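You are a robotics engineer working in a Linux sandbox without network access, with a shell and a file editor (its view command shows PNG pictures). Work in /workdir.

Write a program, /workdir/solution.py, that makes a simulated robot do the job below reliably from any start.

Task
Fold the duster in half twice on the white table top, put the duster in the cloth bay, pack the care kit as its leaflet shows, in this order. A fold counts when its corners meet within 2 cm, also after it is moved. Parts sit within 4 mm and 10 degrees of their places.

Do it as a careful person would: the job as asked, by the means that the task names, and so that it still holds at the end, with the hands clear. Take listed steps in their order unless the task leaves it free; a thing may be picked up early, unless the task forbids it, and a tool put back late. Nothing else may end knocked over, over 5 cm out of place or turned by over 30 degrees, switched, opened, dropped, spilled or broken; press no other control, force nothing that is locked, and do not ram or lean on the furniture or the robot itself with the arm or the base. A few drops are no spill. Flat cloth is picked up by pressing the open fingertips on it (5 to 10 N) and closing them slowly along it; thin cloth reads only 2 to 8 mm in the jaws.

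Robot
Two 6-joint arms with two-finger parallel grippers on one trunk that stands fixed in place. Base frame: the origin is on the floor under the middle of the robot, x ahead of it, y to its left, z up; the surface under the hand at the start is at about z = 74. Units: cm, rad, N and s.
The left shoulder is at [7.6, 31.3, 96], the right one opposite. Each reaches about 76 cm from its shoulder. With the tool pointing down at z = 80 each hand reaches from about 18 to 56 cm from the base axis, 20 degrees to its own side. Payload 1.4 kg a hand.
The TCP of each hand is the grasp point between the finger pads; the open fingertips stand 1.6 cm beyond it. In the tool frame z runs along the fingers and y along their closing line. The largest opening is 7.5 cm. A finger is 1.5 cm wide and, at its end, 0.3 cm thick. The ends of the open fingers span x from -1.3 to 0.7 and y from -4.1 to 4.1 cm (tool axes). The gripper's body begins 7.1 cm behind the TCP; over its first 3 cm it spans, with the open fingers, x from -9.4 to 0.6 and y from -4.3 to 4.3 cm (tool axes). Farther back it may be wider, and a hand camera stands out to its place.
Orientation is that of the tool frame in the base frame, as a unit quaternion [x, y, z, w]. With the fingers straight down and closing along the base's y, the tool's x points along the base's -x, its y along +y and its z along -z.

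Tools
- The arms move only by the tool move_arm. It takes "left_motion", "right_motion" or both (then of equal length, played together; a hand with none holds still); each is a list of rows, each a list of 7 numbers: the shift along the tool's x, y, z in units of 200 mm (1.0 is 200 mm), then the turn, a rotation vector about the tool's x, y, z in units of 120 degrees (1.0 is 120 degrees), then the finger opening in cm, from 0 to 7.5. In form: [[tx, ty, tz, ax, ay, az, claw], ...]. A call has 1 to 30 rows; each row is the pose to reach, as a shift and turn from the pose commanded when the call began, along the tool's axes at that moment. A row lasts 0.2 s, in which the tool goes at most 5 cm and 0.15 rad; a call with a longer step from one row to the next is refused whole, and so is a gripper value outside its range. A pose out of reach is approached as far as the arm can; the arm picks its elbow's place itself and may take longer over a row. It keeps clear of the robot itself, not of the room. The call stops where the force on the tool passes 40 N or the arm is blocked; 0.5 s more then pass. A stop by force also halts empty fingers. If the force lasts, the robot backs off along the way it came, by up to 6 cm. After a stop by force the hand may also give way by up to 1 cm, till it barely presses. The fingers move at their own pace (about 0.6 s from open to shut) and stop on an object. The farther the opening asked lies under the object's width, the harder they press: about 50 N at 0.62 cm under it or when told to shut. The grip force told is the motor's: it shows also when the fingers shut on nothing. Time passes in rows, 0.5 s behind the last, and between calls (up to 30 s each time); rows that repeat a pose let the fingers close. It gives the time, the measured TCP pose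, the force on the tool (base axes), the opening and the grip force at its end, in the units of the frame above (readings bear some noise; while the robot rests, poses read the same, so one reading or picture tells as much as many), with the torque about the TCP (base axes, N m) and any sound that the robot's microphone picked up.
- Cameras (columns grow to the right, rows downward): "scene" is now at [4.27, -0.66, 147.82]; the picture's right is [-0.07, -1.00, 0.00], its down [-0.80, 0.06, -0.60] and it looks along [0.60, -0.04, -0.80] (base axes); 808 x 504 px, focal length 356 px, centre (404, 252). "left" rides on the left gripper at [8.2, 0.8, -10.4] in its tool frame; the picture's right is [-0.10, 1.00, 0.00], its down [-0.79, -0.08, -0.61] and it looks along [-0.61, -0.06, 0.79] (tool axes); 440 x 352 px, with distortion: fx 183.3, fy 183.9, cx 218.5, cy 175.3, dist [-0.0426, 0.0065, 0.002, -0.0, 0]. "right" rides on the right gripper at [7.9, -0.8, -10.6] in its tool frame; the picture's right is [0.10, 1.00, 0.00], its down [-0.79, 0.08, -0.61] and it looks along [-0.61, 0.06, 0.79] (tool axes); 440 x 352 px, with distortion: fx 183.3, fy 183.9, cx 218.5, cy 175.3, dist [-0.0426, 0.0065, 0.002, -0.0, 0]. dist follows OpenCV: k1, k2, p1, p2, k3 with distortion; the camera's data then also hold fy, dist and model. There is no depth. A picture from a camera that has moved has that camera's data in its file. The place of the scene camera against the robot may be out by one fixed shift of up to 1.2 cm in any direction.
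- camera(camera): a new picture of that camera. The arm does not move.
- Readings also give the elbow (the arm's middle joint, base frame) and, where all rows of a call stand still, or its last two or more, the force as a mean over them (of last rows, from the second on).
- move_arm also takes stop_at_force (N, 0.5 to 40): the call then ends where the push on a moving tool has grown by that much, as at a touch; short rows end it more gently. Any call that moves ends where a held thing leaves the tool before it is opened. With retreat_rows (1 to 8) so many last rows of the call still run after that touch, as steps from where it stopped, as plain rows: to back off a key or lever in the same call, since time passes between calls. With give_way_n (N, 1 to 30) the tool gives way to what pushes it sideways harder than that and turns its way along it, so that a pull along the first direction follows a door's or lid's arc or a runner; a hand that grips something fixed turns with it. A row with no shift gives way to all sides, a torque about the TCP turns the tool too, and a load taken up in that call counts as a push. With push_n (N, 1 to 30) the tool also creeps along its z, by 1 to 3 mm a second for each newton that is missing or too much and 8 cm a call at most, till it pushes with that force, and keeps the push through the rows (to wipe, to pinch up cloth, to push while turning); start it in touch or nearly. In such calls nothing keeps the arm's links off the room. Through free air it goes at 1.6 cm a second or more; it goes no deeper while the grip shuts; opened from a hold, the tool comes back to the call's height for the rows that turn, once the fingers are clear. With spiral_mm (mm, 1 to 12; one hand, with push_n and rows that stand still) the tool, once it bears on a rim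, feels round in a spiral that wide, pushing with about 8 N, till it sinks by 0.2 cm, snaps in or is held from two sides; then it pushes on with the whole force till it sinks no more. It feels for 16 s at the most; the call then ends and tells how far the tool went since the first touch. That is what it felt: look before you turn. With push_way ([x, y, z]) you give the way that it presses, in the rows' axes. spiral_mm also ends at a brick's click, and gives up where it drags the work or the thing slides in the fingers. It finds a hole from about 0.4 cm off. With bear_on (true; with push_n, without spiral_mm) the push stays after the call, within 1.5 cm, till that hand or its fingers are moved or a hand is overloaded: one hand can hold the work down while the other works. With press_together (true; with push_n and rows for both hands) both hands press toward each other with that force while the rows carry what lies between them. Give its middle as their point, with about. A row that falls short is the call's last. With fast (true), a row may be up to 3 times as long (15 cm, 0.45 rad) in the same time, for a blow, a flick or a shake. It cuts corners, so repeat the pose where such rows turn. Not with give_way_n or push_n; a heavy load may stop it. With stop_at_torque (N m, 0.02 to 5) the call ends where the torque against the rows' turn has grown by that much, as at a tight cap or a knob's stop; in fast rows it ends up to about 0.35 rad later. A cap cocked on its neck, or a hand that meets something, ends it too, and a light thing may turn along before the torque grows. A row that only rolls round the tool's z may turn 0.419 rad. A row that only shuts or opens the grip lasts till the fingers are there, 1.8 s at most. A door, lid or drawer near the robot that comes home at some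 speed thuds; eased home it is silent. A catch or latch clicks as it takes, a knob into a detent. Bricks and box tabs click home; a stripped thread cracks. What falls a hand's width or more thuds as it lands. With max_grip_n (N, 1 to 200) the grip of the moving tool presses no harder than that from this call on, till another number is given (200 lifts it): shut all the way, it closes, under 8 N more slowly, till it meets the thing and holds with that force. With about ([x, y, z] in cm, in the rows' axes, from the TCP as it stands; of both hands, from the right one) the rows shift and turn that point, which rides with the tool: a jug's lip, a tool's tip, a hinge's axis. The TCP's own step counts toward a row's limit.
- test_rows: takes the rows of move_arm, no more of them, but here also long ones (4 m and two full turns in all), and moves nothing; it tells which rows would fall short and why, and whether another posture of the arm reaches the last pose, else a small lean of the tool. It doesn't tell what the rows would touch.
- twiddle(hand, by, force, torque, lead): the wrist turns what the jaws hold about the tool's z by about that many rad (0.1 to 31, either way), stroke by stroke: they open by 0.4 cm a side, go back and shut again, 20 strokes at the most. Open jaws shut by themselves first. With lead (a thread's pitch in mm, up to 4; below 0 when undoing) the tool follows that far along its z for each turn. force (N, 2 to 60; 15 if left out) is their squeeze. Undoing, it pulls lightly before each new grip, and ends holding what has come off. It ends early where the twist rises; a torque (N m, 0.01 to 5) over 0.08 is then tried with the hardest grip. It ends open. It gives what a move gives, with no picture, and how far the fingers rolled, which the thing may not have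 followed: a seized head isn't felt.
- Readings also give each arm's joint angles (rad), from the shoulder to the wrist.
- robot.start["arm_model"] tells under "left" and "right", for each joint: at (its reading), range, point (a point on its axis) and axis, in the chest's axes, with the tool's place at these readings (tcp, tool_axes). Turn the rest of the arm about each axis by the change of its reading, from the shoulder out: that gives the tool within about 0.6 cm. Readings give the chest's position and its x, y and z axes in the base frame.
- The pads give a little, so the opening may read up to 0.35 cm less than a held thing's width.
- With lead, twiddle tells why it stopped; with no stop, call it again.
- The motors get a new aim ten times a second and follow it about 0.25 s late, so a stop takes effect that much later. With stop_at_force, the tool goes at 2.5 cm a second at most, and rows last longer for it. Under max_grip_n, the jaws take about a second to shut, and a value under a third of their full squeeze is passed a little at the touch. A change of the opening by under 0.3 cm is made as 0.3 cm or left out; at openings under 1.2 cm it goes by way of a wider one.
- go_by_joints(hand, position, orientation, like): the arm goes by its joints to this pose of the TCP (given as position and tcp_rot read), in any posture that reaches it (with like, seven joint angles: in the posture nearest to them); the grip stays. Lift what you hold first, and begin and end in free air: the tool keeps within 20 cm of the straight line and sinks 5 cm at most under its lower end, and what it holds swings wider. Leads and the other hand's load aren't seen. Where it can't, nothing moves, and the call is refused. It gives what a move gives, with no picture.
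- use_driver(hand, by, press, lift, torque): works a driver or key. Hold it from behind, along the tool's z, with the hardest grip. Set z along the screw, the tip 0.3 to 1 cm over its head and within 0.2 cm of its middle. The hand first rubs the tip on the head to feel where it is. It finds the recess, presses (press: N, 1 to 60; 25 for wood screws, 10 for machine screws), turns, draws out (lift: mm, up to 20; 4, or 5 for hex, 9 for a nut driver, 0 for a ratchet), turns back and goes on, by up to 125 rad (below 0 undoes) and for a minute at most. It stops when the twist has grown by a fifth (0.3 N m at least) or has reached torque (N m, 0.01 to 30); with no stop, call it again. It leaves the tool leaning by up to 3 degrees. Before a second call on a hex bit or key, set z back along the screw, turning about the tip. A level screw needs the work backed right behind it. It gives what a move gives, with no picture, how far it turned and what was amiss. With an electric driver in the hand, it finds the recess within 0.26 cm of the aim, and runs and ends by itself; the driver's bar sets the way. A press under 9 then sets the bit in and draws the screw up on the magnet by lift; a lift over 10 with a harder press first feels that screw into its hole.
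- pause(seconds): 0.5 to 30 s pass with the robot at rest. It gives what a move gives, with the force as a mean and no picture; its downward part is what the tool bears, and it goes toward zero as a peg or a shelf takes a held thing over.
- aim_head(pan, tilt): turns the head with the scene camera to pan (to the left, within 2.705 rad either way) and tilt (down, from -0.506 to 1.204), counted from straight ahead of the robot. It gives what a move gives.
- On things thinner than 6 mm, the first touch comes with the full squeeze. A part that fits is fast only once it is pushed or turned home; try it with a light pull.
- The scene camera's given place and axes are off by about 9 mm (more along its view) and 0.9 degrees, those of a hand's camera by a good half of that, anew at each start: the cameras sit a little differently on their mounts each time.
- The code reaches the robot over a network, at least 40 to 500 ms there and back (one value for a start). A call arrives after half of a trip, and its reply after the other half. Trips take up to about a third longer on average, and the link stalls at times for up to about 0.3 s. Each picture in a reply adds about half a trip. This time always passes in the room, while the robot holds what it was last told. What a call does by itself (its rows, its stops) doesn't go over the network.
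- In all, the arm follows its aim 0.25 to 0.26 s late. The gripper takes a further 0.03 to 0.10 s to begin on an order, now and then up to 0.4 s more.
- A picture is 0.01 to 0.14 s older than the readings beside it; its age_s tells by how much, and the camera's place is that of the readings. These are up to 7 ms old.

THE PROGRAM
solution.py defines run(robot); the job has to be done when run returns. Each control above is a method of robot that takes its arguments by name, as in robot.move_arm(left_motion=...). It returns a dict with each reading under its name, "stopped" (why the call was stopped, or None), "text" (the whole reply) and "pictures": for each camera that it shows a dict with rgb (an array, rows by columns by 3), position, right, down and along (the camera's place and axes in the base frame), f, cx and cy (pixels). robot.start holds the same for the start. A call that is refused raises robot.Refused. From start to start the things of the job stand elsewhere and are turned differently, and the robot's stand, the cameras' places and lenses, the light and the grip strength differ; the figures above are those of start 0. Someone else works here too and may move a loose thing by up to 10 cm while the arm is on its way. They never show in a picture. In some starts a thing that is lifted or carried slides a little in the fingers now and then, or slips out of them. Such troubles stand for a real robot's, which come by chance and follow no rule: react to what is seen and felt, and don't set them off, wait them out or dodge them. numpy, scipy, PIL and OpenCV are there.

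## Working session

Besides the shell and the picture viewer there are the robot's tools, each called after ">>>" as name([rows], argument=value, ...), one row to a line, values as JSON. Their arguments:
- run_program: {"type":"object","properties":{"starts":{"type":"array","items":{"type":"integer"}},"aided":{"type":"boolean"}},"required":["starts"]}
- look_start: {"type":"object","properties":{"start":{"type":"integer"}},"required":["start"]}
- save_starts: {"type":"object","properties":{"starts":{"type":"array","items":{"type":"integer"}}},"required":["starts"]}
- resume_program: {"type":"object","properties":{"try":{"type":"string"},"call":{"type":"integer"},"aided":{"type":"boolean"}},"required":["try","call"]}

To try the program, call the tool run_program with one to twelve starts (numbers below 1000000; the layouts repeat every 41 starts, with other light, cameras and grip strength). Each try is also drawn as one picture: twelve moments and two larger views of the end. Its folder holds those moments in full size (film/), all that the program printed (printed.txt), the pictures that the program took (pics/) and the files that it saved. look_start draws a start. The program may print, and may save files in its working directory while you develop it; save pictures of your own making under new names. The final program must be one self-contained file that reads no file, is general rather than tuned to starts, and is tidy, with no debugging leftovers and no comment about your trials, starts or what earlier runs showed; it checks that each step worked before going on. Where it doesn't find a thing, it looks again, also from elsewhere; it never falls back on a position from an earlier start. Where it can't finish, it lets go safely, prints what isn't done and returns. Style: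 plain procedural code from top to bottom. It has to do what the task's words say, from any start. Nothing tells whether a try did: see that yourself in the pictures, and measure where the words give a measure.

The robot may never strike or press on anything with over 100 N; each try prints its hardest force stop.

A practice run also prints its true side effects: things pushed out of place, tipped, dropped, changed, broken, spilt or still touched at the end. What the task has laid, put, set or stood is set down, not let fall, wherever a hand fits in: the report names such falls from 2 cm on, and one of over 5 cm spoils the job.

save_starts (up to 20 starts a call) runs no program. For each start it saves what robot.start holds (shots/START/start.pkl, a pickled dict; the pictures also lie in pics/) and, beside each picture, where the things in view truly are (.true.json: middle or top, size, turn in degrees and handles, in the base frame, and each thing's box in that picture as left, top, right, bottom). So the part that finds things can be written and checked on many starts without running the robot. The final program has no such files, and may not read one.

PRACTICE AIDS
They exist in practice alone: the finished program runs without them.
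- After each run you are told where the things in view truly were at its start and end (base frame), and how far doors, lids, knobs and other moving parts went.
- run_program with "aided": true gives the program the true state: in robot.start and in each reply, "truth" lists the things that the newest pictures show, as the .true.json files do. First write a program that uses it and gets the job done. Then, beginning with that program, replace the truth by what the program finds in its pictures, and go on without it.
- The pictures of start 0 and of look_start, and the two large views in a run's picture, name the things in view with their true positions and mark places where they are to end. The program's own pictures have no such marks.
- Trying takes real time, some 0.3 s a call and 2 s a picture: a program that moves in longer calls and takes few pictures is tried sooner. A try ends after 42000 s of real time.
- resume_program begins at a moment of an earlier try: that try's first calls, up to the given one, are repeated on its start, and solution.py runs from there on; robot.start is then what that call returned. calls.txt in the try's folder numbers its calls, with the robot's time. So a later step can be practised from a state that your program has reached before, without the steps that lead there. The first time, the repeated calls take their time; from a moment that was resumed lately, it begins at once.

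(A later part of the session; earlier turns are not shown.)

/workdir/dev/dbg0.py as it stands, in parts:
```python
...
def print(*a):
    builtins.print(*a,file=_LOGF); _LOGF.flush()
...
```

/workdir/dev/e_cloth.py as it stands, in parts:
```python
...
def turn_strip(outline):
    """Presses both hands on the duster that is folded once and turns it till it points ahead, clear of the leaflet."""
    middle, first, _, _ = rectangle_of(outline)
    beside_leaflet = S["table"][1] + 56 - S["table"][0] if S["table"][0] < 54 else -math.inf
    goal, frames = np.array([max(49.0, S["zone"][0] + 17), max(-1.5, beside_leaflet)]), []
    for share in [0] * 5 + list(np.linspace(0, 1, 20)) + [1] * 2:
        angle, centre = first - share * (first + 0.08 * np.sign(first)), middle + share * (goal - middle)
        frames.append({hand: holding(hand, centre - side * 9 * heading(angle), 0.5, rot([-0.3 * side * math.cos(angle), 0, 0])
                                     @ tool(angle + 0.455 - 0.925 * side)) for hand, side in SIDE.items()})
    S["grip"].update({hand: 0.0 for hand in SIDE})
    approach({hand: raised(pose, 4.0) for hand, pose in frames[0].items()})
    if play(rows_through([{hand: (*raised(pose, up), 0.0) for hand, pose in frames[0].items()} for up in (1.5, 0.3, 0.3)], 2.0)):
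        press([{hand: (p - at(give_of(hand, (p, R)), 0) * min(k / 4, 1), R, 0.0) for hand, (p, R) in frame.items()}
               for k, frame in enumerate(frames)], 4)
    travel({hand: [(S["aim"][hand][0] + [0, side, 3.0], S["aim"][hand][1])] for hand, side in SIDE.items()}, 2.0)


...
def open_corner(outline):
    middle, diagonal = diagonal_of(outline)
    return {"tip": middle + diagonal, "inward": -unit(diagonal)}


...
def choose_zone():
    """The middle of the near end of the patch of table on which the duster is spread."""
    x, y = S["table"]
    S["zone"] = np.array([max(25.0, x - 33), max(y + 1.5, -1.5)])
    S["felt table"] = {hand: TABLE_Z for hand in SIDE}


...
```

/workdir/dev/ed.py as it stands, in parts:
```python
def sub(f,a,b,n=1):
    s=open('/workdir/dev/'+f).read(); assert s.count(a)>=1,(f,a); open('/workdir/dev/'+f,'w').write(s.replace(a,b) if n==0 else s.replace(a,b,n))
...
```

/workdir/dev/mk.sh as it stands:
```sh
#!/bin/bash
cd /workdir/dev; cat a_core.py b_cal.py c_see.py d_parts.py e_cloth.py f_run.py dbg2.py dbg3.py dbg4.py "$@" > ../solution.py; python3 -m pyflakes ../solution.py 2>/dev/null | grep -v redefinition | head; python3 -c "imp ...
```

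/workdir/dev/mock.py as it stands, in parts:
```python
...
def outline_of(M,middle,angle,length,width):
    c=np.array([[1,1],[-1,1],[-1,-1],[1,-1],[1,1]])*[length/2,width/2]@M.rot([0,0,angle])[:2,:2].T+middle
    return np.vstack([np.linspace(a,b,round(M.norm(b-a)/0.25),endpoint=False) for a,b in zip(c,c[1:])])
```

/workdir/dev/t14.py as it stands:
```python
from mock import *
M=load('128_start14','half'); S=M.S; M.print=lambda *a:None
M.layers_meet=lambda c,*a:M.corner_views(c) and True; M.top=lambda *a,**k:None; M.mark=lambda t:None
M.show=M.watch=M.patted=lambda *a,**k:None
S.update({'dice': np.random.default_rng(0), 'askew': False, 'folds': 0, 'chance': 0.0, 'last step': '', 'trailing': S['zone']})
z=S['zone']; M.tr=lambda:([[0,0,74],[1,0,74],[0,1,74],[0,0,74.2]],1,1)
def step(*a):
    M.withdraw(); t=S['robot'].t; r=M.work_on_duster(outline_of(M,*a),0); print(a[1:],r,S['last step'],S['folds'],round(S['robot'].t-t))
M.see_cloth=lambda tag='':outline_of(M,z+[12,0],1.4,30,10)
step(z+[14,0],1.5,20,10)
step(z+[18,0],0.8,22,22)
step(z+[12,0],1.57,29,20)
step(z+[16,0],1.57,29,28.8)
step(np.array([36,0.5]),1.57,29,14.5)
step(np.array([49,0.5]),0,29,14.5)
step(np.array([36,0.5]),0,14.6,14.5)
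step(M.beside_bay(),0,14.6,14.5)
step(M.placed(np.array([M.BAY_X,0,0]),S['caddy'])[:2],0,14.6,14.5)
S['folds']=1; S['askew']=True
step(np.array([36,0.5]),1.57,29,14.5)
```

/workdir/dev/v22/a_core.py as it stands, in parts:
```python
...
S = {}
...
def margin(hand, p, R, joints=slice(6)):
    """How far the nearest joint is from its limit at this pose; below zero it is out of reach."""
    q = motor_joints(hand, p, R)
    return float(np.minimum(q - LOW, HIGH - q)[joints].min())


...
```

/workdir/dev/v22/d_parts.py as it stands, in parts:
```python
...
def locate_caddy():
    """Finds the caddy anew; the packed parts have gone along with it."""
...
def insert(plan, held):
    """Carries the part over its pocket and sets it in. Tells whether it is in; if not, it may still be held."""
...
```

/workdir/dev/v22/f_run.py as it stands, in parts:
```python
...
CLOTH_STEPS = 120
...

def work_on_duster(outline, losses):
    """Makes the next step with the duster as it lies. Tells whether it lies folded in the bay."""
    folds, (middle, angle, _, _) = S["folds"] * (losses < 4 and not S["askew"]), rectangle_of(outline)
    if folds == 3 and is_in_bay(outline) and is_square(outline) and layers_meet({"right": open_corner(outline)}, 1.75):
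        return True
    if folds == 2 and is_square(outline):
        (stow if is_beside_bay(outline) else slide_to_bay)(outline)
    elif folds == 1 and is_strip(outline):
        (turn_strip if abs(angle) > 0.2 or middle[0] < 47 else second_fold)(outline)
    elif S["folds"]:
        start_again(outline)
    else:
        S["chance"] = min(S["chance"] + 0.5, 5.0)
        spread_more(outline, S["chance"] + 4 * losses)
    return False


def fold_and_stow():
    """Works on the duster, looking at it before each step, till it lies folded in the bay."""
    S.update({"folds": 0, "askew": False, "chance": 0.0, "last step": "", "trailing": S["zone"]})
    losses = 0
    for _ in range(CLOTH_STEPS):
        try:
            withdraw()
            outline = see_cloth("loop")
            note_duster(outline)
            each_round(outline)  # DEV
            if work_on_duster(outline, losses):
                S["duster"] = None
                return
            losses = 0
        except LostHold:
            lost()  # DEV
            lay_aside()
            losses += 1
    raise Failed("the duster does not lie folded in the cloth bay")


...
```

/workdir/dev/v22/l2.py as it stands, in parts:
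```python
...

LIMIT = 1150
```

```bash
cd /workdir/dev; sed -n 400,730p d_parts.py
```

```text
    if hand == "left" and S["aim"]["right"][0][1] > -25 or hand == "right" and S["aim"]["left"][0][1] < 45:
        park(other_hand(hand))
    print("shift", hand, plan["name"], "pitch %.0f cost %.2f" % (np.degrees(plan["pitch"]), plan["cost"]), plan["start"][0], plan["goal"][0])  # DEV
    held = take(plan)
    if held is None or not stand(plan, held):
        put_back(plan, held)
    return True


# ---------------------------------------------------------------- packing

POCKET_PITCHES = (0, 5, 10, 15, 20, -8, -15)
LAST_BIT = 1.05


def pocket_pose(name):
    x, y = ROUND_POCKETS[name][:2] if name in ROUND_POCKETS else (FRONT_ROW_X, S["stick pockets"].get(name, 0.0))
    seat = np.array([x, y, FLOOR_Z + PARTS[name]["size"][2] / 2])
    return chain(S["caddy"], (seat, rot([0, 0, math.pi / 2])))


def pocket_goals(name):
    """The part's poses in its pocket; for want of room it may be let go to slide down the last bit by itself."""
    return [(0.5 * short, raised(pose, short)) for pose in variants(name, pocket_pose(name))
            for short in ((0.0, LAST_BIT) if name in STICKS else (0.0,))]


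def pockets_in_reach(shift):
    """Whether, with the caddy shifted so, the right hand could set each part in next to the earlier ones."""
    actual = {key: S[key] for key in ("caddy", "parts")}
    S.update(caddy=(S["caddy"][0] + at(shift, 0), S["caddy"][1]), parts={})
    for name in PARTS:
        grasps = (grasp_of(name, pitch, crosswise) for pitch in np.radians(POCKET_PITCHES)
                  for crosswise in ((0, 1) if name == "cork" else (0,)))
        if not any(easiest("right", pocket_goals(name), grasp, width + 0.8, obstacles()) for grasp, width in grasps):
            print("pocket out of reach", name, shift)  # DEV
            break
        S["parts"][name] = pocket_pose(name)
    all_in = len(S["parts"]) == len(PARTS)
    S.update(actual)
    return all_in


def locate_caddy():
    """Finds the caddy anew; the packed parts have gone along with it."""
    park("right")
    views = [look("scene")]
    score, pose = find_caddy(views)
    if score < SEEN or norm(pose[0] - S["caddy"][0]) > 0.5:
        spot = (S["caddy"] if score < SEEN else pose)[0]
        score, pose = find_caddy(views + overviews(spot, "right"))
        if score < SEEN:
            raise Failed("the caddy is not to be found")
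        S["caddy"] = pose
        S["parts"].update({name: pocket_pose(name) for name in S["packed"]})
    print("caddy", score, pose[0], np.degrees(rotvec(pose[1])[2]), S["truth"].get("care kit caddy", {}).get("centre"))  # DEV


def push_caddy(wall, towards, yaw, pitch, distance):
    """Pushes on a point of the caddy's wall with both open fingertips; wall, towards and yaw are in its frame."""
    R, way = S["caddy"][1] @ tool(yaw, pitch), S["caddy"][1] @ at(heading(towards), 0)
    fingers = finger_points(OPEN, 1)[:16] @ R.T
    touch = placed(at(wall, 1.4), S["caddy"]) - way * (fingers @ way).max() - UP * fingers[:, 2].min()
    S["grip"]["right"] = OPEN
    if go_over("right", (touch - 1.2 * way + UP * 4, R)):
        straight("right", touch - 1.2 * way, step=1.5)
        straight("right", touch + way * distance, step=0.6)
        behind = float((S["aim"]["right"][0] - S["pose"]["right"][0]) @ way)
        straight("right", touch + way * (distance + min(behind + 0.2, 2.2)), step=0.4, rest=1)
        st("right", "pushed")  # DEV
        straight("right", S["pose"]["right"][0] - 1.3 * way, step=1.0)
    locate_caddy()


def slide_caddy_sideways(y):
    for _ in range(3):
        by = y - S["caddy"][0][1]
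        if abs(by) > 1.2:
            side = math.copysign(1, by)
            push_caddy((0, -side * CADDY_HALF[1]), side * math.pi / 2, -math.pi / 2, 0.0 if by > 0 else 0.6, abs(by))


def bring_pockets_in_reach():
    """Where the front pockets lie too close to the robot, pushes the empty caddy a little way off."""
    shifts = [(0, 0), (1.5, 0), (3, 0)] + [(3, -aside) for aside in (2.5, 5, 7.5, 10, 12.5)]
    ahead, aside = next((shift for shift in shifts if pockets_in_reach(np.array(shift) - [0.7, 0])), shifts[-1])
    print("shift caddy", ahead, aside)  # DEV
    slide_caddy_sideways(S["caddy"][0][1] + aside)
    if ahead:
        push_caddy((BAY_X + BAY_HALF, 0), 0.0, 0.0, 0.6, ahead)


def read_labels():
    """Which stick belongs in which pocket: the leaflet's order, unless the labels in front of the pockets differ."""
    spots = placed(np.array([[LABEL_X, y, FOAM_Z] for y in STICK_POCKETS_Y]), S["caddy"])
    votes = 0.2 * np.eye(4)
    for view in overviews(spots.mean(0), "right"):
        pixels = project(view, spots)
        votes += [sample(likeness(view, stick), pixels) * sample(view["free"], pixels, 0) for stick in STICKS]
    print("labels", votes.ravel())  # DEV
    S["stick pockets"] = {STICKS[i]: STICK_POCKETS_Y[j] for i, j in zip(*linear_sum_assignment(-votes))}


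def leaving_out(view, clouds):
    """The same picture without what these clouds of points cover."""
    covered = np.zeros_like(view["free"])
    for points in clouds:
        ahead = points[(points - view["pose"][0]) @ view["pose"][1][:, 2] > 1.0]
        if len(ahead):
            cv2.fillPoly(covered, [cv2.convexHull(np.int32(project(view, ahead) + 0.5))], 1)
    return dict(view, free=view["free"] * (1 - cv2.dilate(covered, np.ones((7, 7), np.uint8))))


def above_foam(name):
    return upper_part(PARTS[name], FOAM_Z - FLOOR_Z - PARTS[name]["size"][2] / 2 - 0.1)


def packed_clouds():
    return [placed(above_foam(name)["edges"][0], S["parts"][name]) for name in S["packed"]]


def unhidden(view, name, point):
    """The same picture without the other parts that stand nearer to the camera than this one, which is at point."""
    eye = view["pose"][0][:2]
    loose = [placed(PARTS[other]["edges"][0], pose) for other, pose in S["parts"].items()
             if other not in (name, *S["packed"])]
    return leaving_out(view, [cloud for cloud in packed_clouds() + loose
                              if norm(cloud.mean(0)[:2] - eye) < norm(point[:2] - eye) - 1])


def caddy_from(view):
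    """The caddy's pose as this close picture shows it, or None if it is no longer there."""
    def support_of(pose):
        return support(CADDY, [view], pose[0][None], pose[1], shaded=True)[0] * (norm(rotvec(pose[1] @ R.T)) < 0.1)

    p, R = S["caddy"]
    places = np.array([p + at(shift, 0) for shift in grid((-1.6, -1.6), (1.6, 1.6), 0.2)])
    likely = places[np.argsort(-support(CADDY, [view], places, R, shaded=True))[:4]]
    pose = max((fit_pose(CADDY, [view], (place, R), [0.5, 0.5, 0.01, 0.002, 0.002, 0.015], (4, 2, 1.5))
                for place in (p, *likely)), key=support_of)
    print("caddy_from %.2f" % support_of(pose), np.append(rotvec(pose[1] @ R.T), pose[0][2] - p[2]).round(3).tolist())  # DEV
    return pose if support_of(pose) > 0.25 else None


def height_in_pocket(name, view):
    """How far above its seat the picture shows the part in its pocket, or None if it is not there."""
    view = unhidden(view, name, pocket_pose(name)[0])
    p, R = chain(caddy_from(leaving_out(view, packed_clouds())) or S["caddy"], chain(inverse(S["caddy"]), pocket_pose(name)))
    heights = np.arange(-0.3, 3.0, 0.15)
    scores = np.max([support(above_foam(name), [view], p + [x, y, 0] + heights[:, None] * UP, R, shaded=True)
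                     for x, y in grid((-0.1, -0.1), (0.1, 0.1), 0.1)], 0) - 0.05 * np.maximum(heights - 0.3, 0)
    print("in pocket", name, "%.2f at %.2f" % (scores.max(), heights[scores.argmax()]), "low %.2f" % scores[:6].max())  # DEV
    keep(view, name + "_in", shapes=[(above_foam(name), (p + heights[scores.argmax()] * UP, R))])  # DEV
    beside = p + [at(shift, FOAM_Z - FLOOR_Z) for shift in grid((-1.8, -1.8), (1.8, 1.8), 0.15)]
    on_foam = support(PARTS[name], [view], beside, R, shaded=True).max()
    print("   on foam %.2f" % on_foam)  # DEV
    return heights[scores.argmax()] if scores.max() > max(0.15, on_foam - 0.1) else None


# The way of a part's lowest corner into the pocket's corner: two shifts, the height over the foam, the share of tilt.
ENTRY = [(-0.25, -0.25, height, 1) for height in (0.75, 0.35, 0.05, -0.25, -0.43)]
ENTRY += [(0.0, -0.25, -0.47, 1), (0.3, -0.25, -0.47, 1), (0.6, -0.2, -0.47, 1), (0.45, 0.1, -0.52, 1),
          (0.35, 0.4, -0.52, 1), (0.3, 0.65, -0.58, 1), (0.3, 0.45, -0.75, 0.9), (0.3, 0.3, -0.95, 0.7),
          (0.2, 0.2, -1.2, 0.45), (0.1, 0.1, -1.4, 0.2), (0, 0, -1.6, 0), (0, 0, -1.6, 0)]
# Where a part does not go in, it is tried this far aside.
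ASIDE = [(-0.3, 0.0), (0.3, 0.0), (0.0, -0.3), (0.0, 0.3)]


def entry_way(name, goal, lean):
    """The part's poses on the way into the pocket: tilted towards lean, its low corner is guided by the walls."""
    size = PARTS[name]["size"]
    corner = at(lean * size[:2] * (0.35 if PARTS[name]["round"] else 0.5), -size[2] / 2)
    tilt = np.cross(UP, at(lean * np.maximum(0.28 / size[:2], 0.05), 0))
    return [chain(goal, (corner + at(lean * [a, b], FOAM_Z - FLOOR_Z + height) - rot(tilt * share) @ corner,
                         rot(tilt * share))) for a, b, height, share in ENTRY]


def leans_for(plan, held, goal):
    """The sides towards which the hand has room to tilt the part, the best first."""
    hand, things, ranked = plan["hand"], obstacles((plan["name"],)), []
    for lean in np.array([(1, 1), (-1, -1), (1, -1), (-1, 1)]):
        way = [chain(pose, inverse(held)) for pose in entry_way(plan["name"], goal, lean)[::3]]
        room = min(clearance(placed(hand_points(plan["width"]), pose), things) for pose in way)
        if room > 0.2 and min(margin(hand, *pose) for pose in way) > 0.02 and accepted({hand: way[1:4]}):
            ranked.append((-min(room, 1.0), len(ranked), lean))
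    print("leans", ranked)  # DEV
    return [lean for _, _, lean in sorted(ranked)] or [np.zeros(2)]


def line_up(plan, held, seat, lean):
    """Brings the part to the start of its way in by the hand's camera. Gives the tool's way and the part's hold."""
    hand, name = plan["hand"], plan["name"]
    held = in_hand(plan, look(hand), held)
    for _ in range(4):
        view = look(hand)
        caddy = caddy_from(leaving_out(view, packed_clouds() + [placed(PARTS[name]["edges"][0], chain(view["tool"], held))]))
        if caddy is None:
            return None, held
        way = [chain(pose, inverse(held)) for pose in entry_way(name, chain(caddy, seat), lean)]
        off = np.append(way[0][0] - view["tool"][0], rotvec(way[0][1] @ view["tool"][1].T))
        keep(view, name + "_servo", shapes=[(CADDY, caddy), (PARTS[name], chain(view["tool"], held))], k=2)  # DEV
        T = S["truth"]  # DEV
        if TN[name] in T and "care kit caddy" in T:  # DEV
            print("servo", name, off[:3], np.degrees(off[3:]), "caddy", caddy[0] - S["caddy"][0], "err", np.array(T[TN[name]]["centre"]) - T["care kit caddy"]["centre"] + [0, 0, 1.7] - chain(view["tool"], held)[0] + caddy[0], T["care kit caddy"]["centre"])  # DEV
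        if norm(off[:3] * [1, 1, 0.5]) < 0.18 and norm(off[3:]) < 0.025:
            break
        straight(hand, *nudged(S["aim"][hand], off))
    return way, held


def insert(plan, held):
    """Carries the part over its pocket and sets it in. Tells whether it is in; if not, it may still be held."""
    hand, name, depth = plan["hand"], plan["name"], FOAM_Z - FLOOR_Z
    goal = (pocket_pose(name)[0], plan["goal"][1])
    seat, rest = chain(inverse(S["caddy"]), goal), LAST_BIT - (plan["goal"][0] - goal[0])[2]
    if not carry(plan, held, raised(goal, depth + 1.6)):
        return False
    for lean, shift in zip(4 * leans_for(plan, held, goal), [(0, 0), (0, 0), *S["dice"].permutation(ASIDE)[:2]]):
        way, held = line_up(plan, held, (seat[0] + at(shift, 0), seat[1]), lean)
        if way is None:
            break
        lag = 0.5 * (S["aim"][hand][0] - S["pose"][hand][0])
        play([{hand: (p + lag, R, 0.0)} for p, R in way[1:]], stop_at_force=14)
        above = S["pose"][hand][0][2] - way[-1][0][2]
        st(hand, "entered %s %.2f" % (lean, above))  # DEV
        if not holds(plan):
            S["lost at"] = S["pose"][hand][0]
            break
        if above < 0.7:
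            if rest > 0.5:
                straight(hand, way[-1][0] + lag - UP * (rest + 0.45), way[-1][1], step=0.5, rest=1, stop_at_force=14)
                st(hand, "home %.2f" % (S["pose"][hand][0][2] - way[-1][0][2] + rest))  # DEV
            let_go_of(plan, 0.9)
            return True
        if above > 2.4:
            held = (held[0] - S["pose"][hand][1][2] * (above - 1.8), held[1])
        straight(hand, *raised(S["pose"][hand], 1.8))
    return False


def lower_load(hand):
    """Lowers whatever the hand holds till it rests, and lets go."""
    straight(hand, at(S["aim"][hand][0], TABLE_Z + 3), step=0.3, stop_at_force=7)
    set_grip([hand], [min(gap(hand) + extra, OPEN) for extra in (0.5, 1, 1.5, 2.5, 2.5)])
    straight(hand, *raised(S["aim"][hand], 8.0))


def put_back(plan, held):
    """After a move that has gone wrong: stands the part on free table if it is still in the fingers, even if it has
    slipped in them, and makes sure where it is."""
    hand, name = plan["hand"], plan["name"]
    if held and is_loaded(hand):
        goals = standing_places(name, hand, plan["start"][0][:2], lambda spots: spots[:, 1] > S["caddy"][0][1] + 19)
        goal = (easiest(hand, goals, plan["grasp"], plan["width"] + 0.8, obstacles((name,))) or (0, plan["start"]))[1]
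        straight(hand, *raised(S["aim"][hand], 3.0))
        if holds(plan) and stand(dict(plan, goal=goal), held):
            return
        if is_loaded(hand):
            dangling = np.array([[x, y, z] for x in (-3, 3) for y in (-3, 3) for z in (0, -5, -11)]) @ S["aim"][hand][1]
            go_over(hand, raised(tool_on(goal, plan["grasp"]), 7.0), dangling)
            lower_load(hand)
    locate(name)


def handy(spots):
    """Which of these spots the right hand reaches with its fingers straight down."""
    return (np.linalg.norm(spots - BASE["right"][:2], axis=1) < 46) & (spots[:, 1] > S["caddy"][0][1])


def is_seated(name):
    """Looks whether the part sits all the way down in its pocket, and notes where it is."""
    heights = [height_in_pocket(name, look("right"))]
    if heights[0] is None or heights[0] > 0.65:
        heights += [height_in_pocket(name, view) for view in overviews(pocket_pose(name)[0], "right")]
    heights = [height for height in heights if height is not None]
    if not heights:
        locate(name)
        return False
    height = np.median(heights)
    S["parts"][name] = raised(pocket_pose(name), height * (height > 0.65))
    return height <= 0.65


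def pack(name):
    """Gets the part into its pocket; the left hand first passes it over where the right one cannot reach it."""
    relay, stuck = np.array([max(30.0, S["table"][0] - 27), -8.0]), 0
    for _ in range(10):
        park(*SIDE)
        locate_caddy()
        check_parts()
        if name not in S["parts"]:
            locate(name)
        plan = plan_move("right", name, pocket_goals(name), POCKET_PITCHES)
        if plan is None:
            hands = ("left", "right") if S["parts"][name][0][1] > 3 else ("right", "left")
            if not any(shift_part(hand, name, relay - [0, 8 * (hand == "right")], handy, stuck > 0) for hand in hands):
                stuck += 1
                if stuck > 2:
                    raise Failed("no hand can take it where it is")
                locate(name)
            continue
        print("insert", name, "pitch %.0f cost %.2f" % (np.degrees(plan["pitch"]), plan["cost"]), plan["start"][0], np.degrees(angle_of(-chain(plan["goal"], plan["grasp"])[1][:, 0])).round(), plan["goal"][0][2] - pocket_pose(name)[0][2])  # DEV
        held = take(plan)
        if insert(plan, held) if held else norm((plan["start"][0] - pocket_pose(name)[0])[:2]) < 1:
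            if is_seated(name):
                S["packed"].append(name)
                return
        else:
            put_back(plan, held)
    raise Failed("it is not in its pocket")


def survey_things(views):
    """Finds the caddy, the table and the parts in the survey's pictures."""
    views = [studied(view) for view in views]
    score, S["caddy"] = find_caddy([view for view in views if view["name"] != "left"])
    if score < SEEN:
        raise Failed("the caddy is not to be found")
    S.update(table=find_table(views[0]), parts={}, packed=[], shown={}, duster=None)
    S["stick pockets"] = dict(zip(STICKS, STICK_POCKETS_Y))
    print("caddy", score, S["caddy"][0], "table", S["table"], S["stick pockets"])  # DEV
    for name in PARTS:
        score, pose = search_part(name, [view for view in views if view["name"] != "right"], stands=True)
        if score > SEEN:
            S["parts"][name] = pose
        if score < 0.45:
            attempt(f"finding the part '{name}'", locate, name)
```

```bash
cd /workdir/dev
cat > /tmp/e.py <<'E'
import sys; sys.path.insert(0,'/workdir/dev')
from ed import *
sub('f_run.py','''def work_on_duster(outline, losses):
    """Makes the next step with the duster as it lies. Tells whether it lies folded in the bay."""''','''def work_on_duster(outline, losses, apart):
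    """Makes the next step with the duster as it lies. Tells whether it lies folded in the bay, with its corners less
    than apart from each other."""''')
sub('f_run.py','open_corner(outline)}, 1.75):','open_corner(outline)}, apart):')
sub('f_run.py','''        (stow if is''','''        locate_caddy()
        (stow if is''')
sub('f_run.py','for _ in range(CLOTH_STEPS):','for steps_left in range(CLOTH_STEPS, 0, -1):')
sub('f_run.py','if work_on_duster(outline, losses):','if work_on_duster(outline, losses, 1.75 if steps_left > 30 else 2.0):')
sub('f_run.py','''till it lies folded in the bay."""
    S.update''','''till it lies folded in the bay. While there are
    steps enough to begin anew, its corners have to meet with a margin."""
    S.update''')
sub('l2.py','LIMIT = 1150','LIMIT = 2700')
E
python3 /tmp/e.py; ./mk.sh l2.py; python3 t14.py 2>&1 | tail -12; cat mock.py | head -60
```

```text
Traceback (most recent call last):
  File "/workdir/dev/t14.py", line 10, in <module>
    step(z+[14,0],1.5,20,10)
    ~~~~^^^^^^^^^^^^^^^^^^^^
  File "/workdir/dev/t14.py", line 8, in step
    M.withdraw(); t=S['robot'].t; r=M.work_on_duster(outline_of(M,*a),0); print(a[1:],r,S['last step'],S['folds'],round(S['robot'].t-t))
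                                    ~~~~~~~~~~~~~~~~^^^^^^^^^^^^^^^^^^^^
TypeError: work_on_duster() missing 1 required positional argument: 'apart'
"""Ideal arms without cloth, to run code paths offline. usage: from mock import *; M=load(run,tag)"""
import os,pickle,glob,importlib.util,numpy as np,math,sys
from scipy.spatial.transform import Rotation
def load(run,tag):
    os.makedirs('/tmp/mock',exist_ok=True); os.chdir('/tmp/mock')
    spec=importlib.util.spec_from_file_location('sol','/workdir/solution.py'); M=importlib.util.module_from_spec(spec); spec.loader.exec_module(M)
    import builtins; M.print=builtins.print
    S=M.S; S.update(pickle.load(open(f'/workdir/runs/{run}/state_{tag}.pkl','rb')))
    class Robot:
        class Refused(Exception): pass
        def __init__(s): s.pose=dict(S['sent']); s.gap={h:7.5 for h in M.SIDE}; s.t=0; s.low=9
        def reply(s,text=''):
            r={'time':s.t,'stopped':None,'text':text}
            for h,(p,R) in s.pose.items():
                r.update({h+'_position':p,h+'_tcp_rot':Rotation.from_matrix(R).as_quat(),h+'_finger_gap':max(s.gap[h],0.2),h+'_ft_force':[0,0,7.],h+'_wrist_torque':[0,0,0.],h+'_gripper_force':0})
            return r
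        def move_arm(s,**k):
            for h in M.SIDE:
                rows=k.get(h+'_motion')
                if not rows: continue
                assert len(rows)<=30
                p0=s.pose[h]; last=p0
                for i,r in enumerate(rows):
                    p=M.chain(p0,(np.array(r[:3])*20,M.rot(np.array(r[3:6])*math.radians(120))))
                    assert M.norm(p[0]-last[0])<=(15 if k.get('fast') else 5) and M.norm(M.rotvec(last[1].T@p[1]))<=0.15,(h,i,M.norm(p[0]-last[0]),M.norm(M.rotvec(last[1].T@p[1])))
                    q=M.joints_for(h,*p); m=np.minimum(q-M.LOW,M.HIGH-q)
                    if m.min()<0: print('LIMIT',h,p[0].round(1),m.round(2),[f.name for f in __import__('traceback').extract_stack()][-6:-2])
                    last=p
                s.pose[h]=last; s.gap[h]=rows[-1][6]; n=len(rows)
            s.t+=0.2*n+0.8
            return s.reply()
        def test_rows(s,**k): return s.reply()
        def pause(s,seconds): return s.reply()
    S['robot']=Robot(); M.note(S['robot'].reply())
    V={h:pickle.load(open(glob.glob(f'/workdir/runs/081_start19/v*_one{h}.pkl')[0],'rb'))['view'] for h in M.SIDE}
    def picture(name):
        if name=='scene': return dict(V['left'],name='scene')
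        return dict(V[name],pose=M.chain(S['pose'][name],S['fix'][name]['mount']),tool=S['pose'][name],gap=M.gap(name))
    M.picture=picture
    M.corner_in=lambda view,corner,reach,z=0:dict(corner,blunt=False,fit=.8)
    return M
def outline_of(M,middle,angle,length,width):
    c=np.array([[1,1],[-1,1],[-1,-1],[1,-1],[1,1]])*[length/2,width/2]@M.rot([0,0,angle])[:2,:2].T+middle
    return np.vstack([np.linspace(a,b,round(M.norm(b-a)/0.25),endpoint=False) for a,b in zip(c,c[1:])])
```

```bash
cd /workdir/dev; sed -i 's/outline_of(M,\*a),0)/outline_of(M,*a),0,1.75)/; s/^M.show=M.watch=/M.locate_caddy=M.show=M.watch=/' t14.py; python3 t14.py 2>&1 | tail -12
cat > t37.py <<'E'
exec(open('/workdir/dev/t14.py').read().split("step(z+[14,0]")[0])
for tx,ty in ((51,3),(46,3),(46,-2),(46,-7)):
    S['table']=np.array([tx,ty],float); M.choose_zone(); S['caddy']=(np.array([tx-12.9,ty-32.5,74]),np.eye(3)); S['parts']={}
    y=max(-1.5,ty+56-tx); print(tx,ty,y)
    S.update(folds=1,askew=False)
    step(np.array([36,max(.5,S['zone'][1])]),-1.57,29,14.5)
    print(S['pose']['left'][0],S['pose']['right'][0])
    M.see_cloth=lambda tag='':outline_of(M,np.array([49,y]),0,29,14.5)
    step(np.array([49,y]),0,29,14.5)
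    step(np.array([35,y]),0,14.6,14.5)
E
python3 t37.py
```

```text
(1.5, 20, 10) False by_point 0 57
(0.8, 22, 22) False by_corner 0 28
(1.57, 29, 20) False by_edge 0 45
(1.57, 29, 28.8) False by_edge 1 56
(1.57, 29, 14.5) False by_edge 1 17
(0, 29, 14.5) False by_edge 2 57
(0, 14.6, 14.5) False by_edge 2 17
(0, 14.6, 14.5) False by_edge 3 26
(0, 14.6, 14.5) True by_edge 3 3
(1.57, 29, 14.5) False by_edge 0 44
51 3 8
(-1.57, 29, 14.5) False  1 17
[39.42  9.54 79.03] [56.03  5.43 78.71]
(0, 29, 14.5) False  2 57
(0, 14.6, 14.5) False  2 17
46 3 13
(-1.57, 29, 14.5) False  1 17
[39.42 14.45 79.03] [55.89 10.12 78.56]
LIMIT right [36.9  8.1 79.8] [ 1.71  0.78 -0.03  0.17  1.4   1.24] ['second_fold', 'take_both_layers', 'take_up', 'pinch']
LIMIT right [36.9  8.1 79.8] [ 1.71  0.78 -0.03  0.17  1.4   1.24] ['second_fold', 'take_both_layers', 'take_up', 'pinch']
(0, 29, 14.5) False  2 60
(0, 14.6, 14.5) False  2 18
46 -2 8
(-1.57, 29, 14.5) False  1 17
[39.42  9.54 79.03] [56.03  5.43 78.71]
(0, 29, 14.5) False  2 57
(0, 14.6, 14.5) False  2 17
46 -7 3
(-1.57, 29, 14.5) False  1 17
[39.42  4.63 79.03] [56.22  0.74 78.83]
(0, 29, 14.5) False  2 57
(0, 14.6, 14.5) False  2 17
```

```bash
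cd /workdir/dev
cat > /tmp/e.py <<'E'
import sys; sys.path.insert(0,'/workdir/dev')
from ed import *
sub('e_cloth.py','max(-1.5, beside_leaflet)]','np.clip(beside_leaflet, -1.5, 8.0)]')
E
python3 /tmp/e.py; ./mk.sh l2.py; python3 t14.py 2>&1 | tail -3; cat dbg2.py | head -70; df -h /workdir | tail -1
```

```text
(0, 14.6, 14.5) False by_edge 3 26
(0, 14.6, 14.5) True by_edge 3 3
(1.57, 29, 14.5) False by_edge 0 44


import pickle, builtins
_LOGF=open('log.txt','w')
def print(*a):
    builtins.print('%6.1f'%S.get('last',{}).get('time',0),*a,file=_LOGF); _LOGF.flush()
np.set_printoptions(suppress=True,precision=2,linewidth=200)
d=math.radians
_N=[0]
TN={'pot':'touch up pot','tin':'green beeswax tin','bottle':'worktop oil bottle','cork':'cork block',**{c:c+' filler stick' for c in ("black", "brown", "yellow", "white")}}
def tr():
    t=S.get('truth',{}).get('duster')
    return t and (t['own_corners'],t['lies_open'],t['top_z'])
def keep(cam,tag,pts=(),shapes=(),k=1):
    _N[0]+=1
    im=cv2.resize(cam['rgb'][:,:,::-1],None,fx=k,fy=k,interpolation=cv2.INTER_CUBIC).copy()
    for p in pts:
        u=(project(cam,p)+.5)*k-.5; cv2.drawMarker(im,(int(round(u[0])),int(round(u[1]))),(255,0,0),cv2.MARKER_CROSS,9,1)
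    for sh,pose in shapes:
        _,px,_,ok=edges_seen(sh,cam,pose[0][None],pose[1])
        for u in (px[ok]+.5)*k-.5: cv2.circle(im,(int(round(u[0])),int(round(u[1]))),0,(255,255,0),-1)
    cv2.imwrite(f's{_N[0]:03d}_{tag}.png',im if cam['name']=='scene' else im[::-1,::-1])
def snap(name='scene',tag=''):
    c=picture(name); keep(c,name+tag); print('snap',_N[0],name,tag,tr()); return c
def st(h,tag=''):
    l=S['last']; print(tag,h,'p',S['pose'][h][0],'aim',S['aim'][h][0],'F',l[h+'_ft_force'],'T',l[h+'_wrist_torque'],'gap',l[h+'_finger_gap'],l[h+'_gripper_force'],l['stopped'])
def top(tag='',cam=None,pts=(),k=7,c=None):
    cam=cam or picture('scene'); _N[0]+=1
    c=c if c is not None else S['zone']['middle']
    x1,y1=c[0]+25,c[1]+25
    X,Y=np.meshgrid(x1-np.arange(50*k)/k,y1-np.arange(50*k)/k,indexing='ij')
    im=sample(cam['rgb'],project(cam,np.stack([X,Y,0*X+74.2],-1)))[:,:,::-1].copy()
    t=S['truth'].get('duster')
    if t:
        for i,q in enumerate(t['own_corners']): cv2.putText(im,str(i),(int((y1-q[1])*k)-4,int((x1-q[0])*k)+4),0,0.5,(255,0,0),1)
    for q in pts: cv2.drawMarker(im,(int((y1-q[1])*k),int((x1-q[0])*k)),(0,160,0),cv2.MARKER_CROSS,9,1)
    cv2.imwrite(f's{_N[0]:03d}_{tag}.png',im)
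    print('top',_N[0],tag,tr())
    return cam
def dist():
    if not tr(): return
    C=np.array(tr()[0]); print('   dist',[round(norm(C[i]-C[j]),1) for i,j in((0,1),(1,2),(2,3),(3,0),(0,2),(1,3))])
def dump(tag):
    pickle.dump({k:v for k,v in S.items() if k not in('robot','last')},open(f'state_{tag}.pkl','wb'))
/dev/vda        252G   16G   66G  19% /
```

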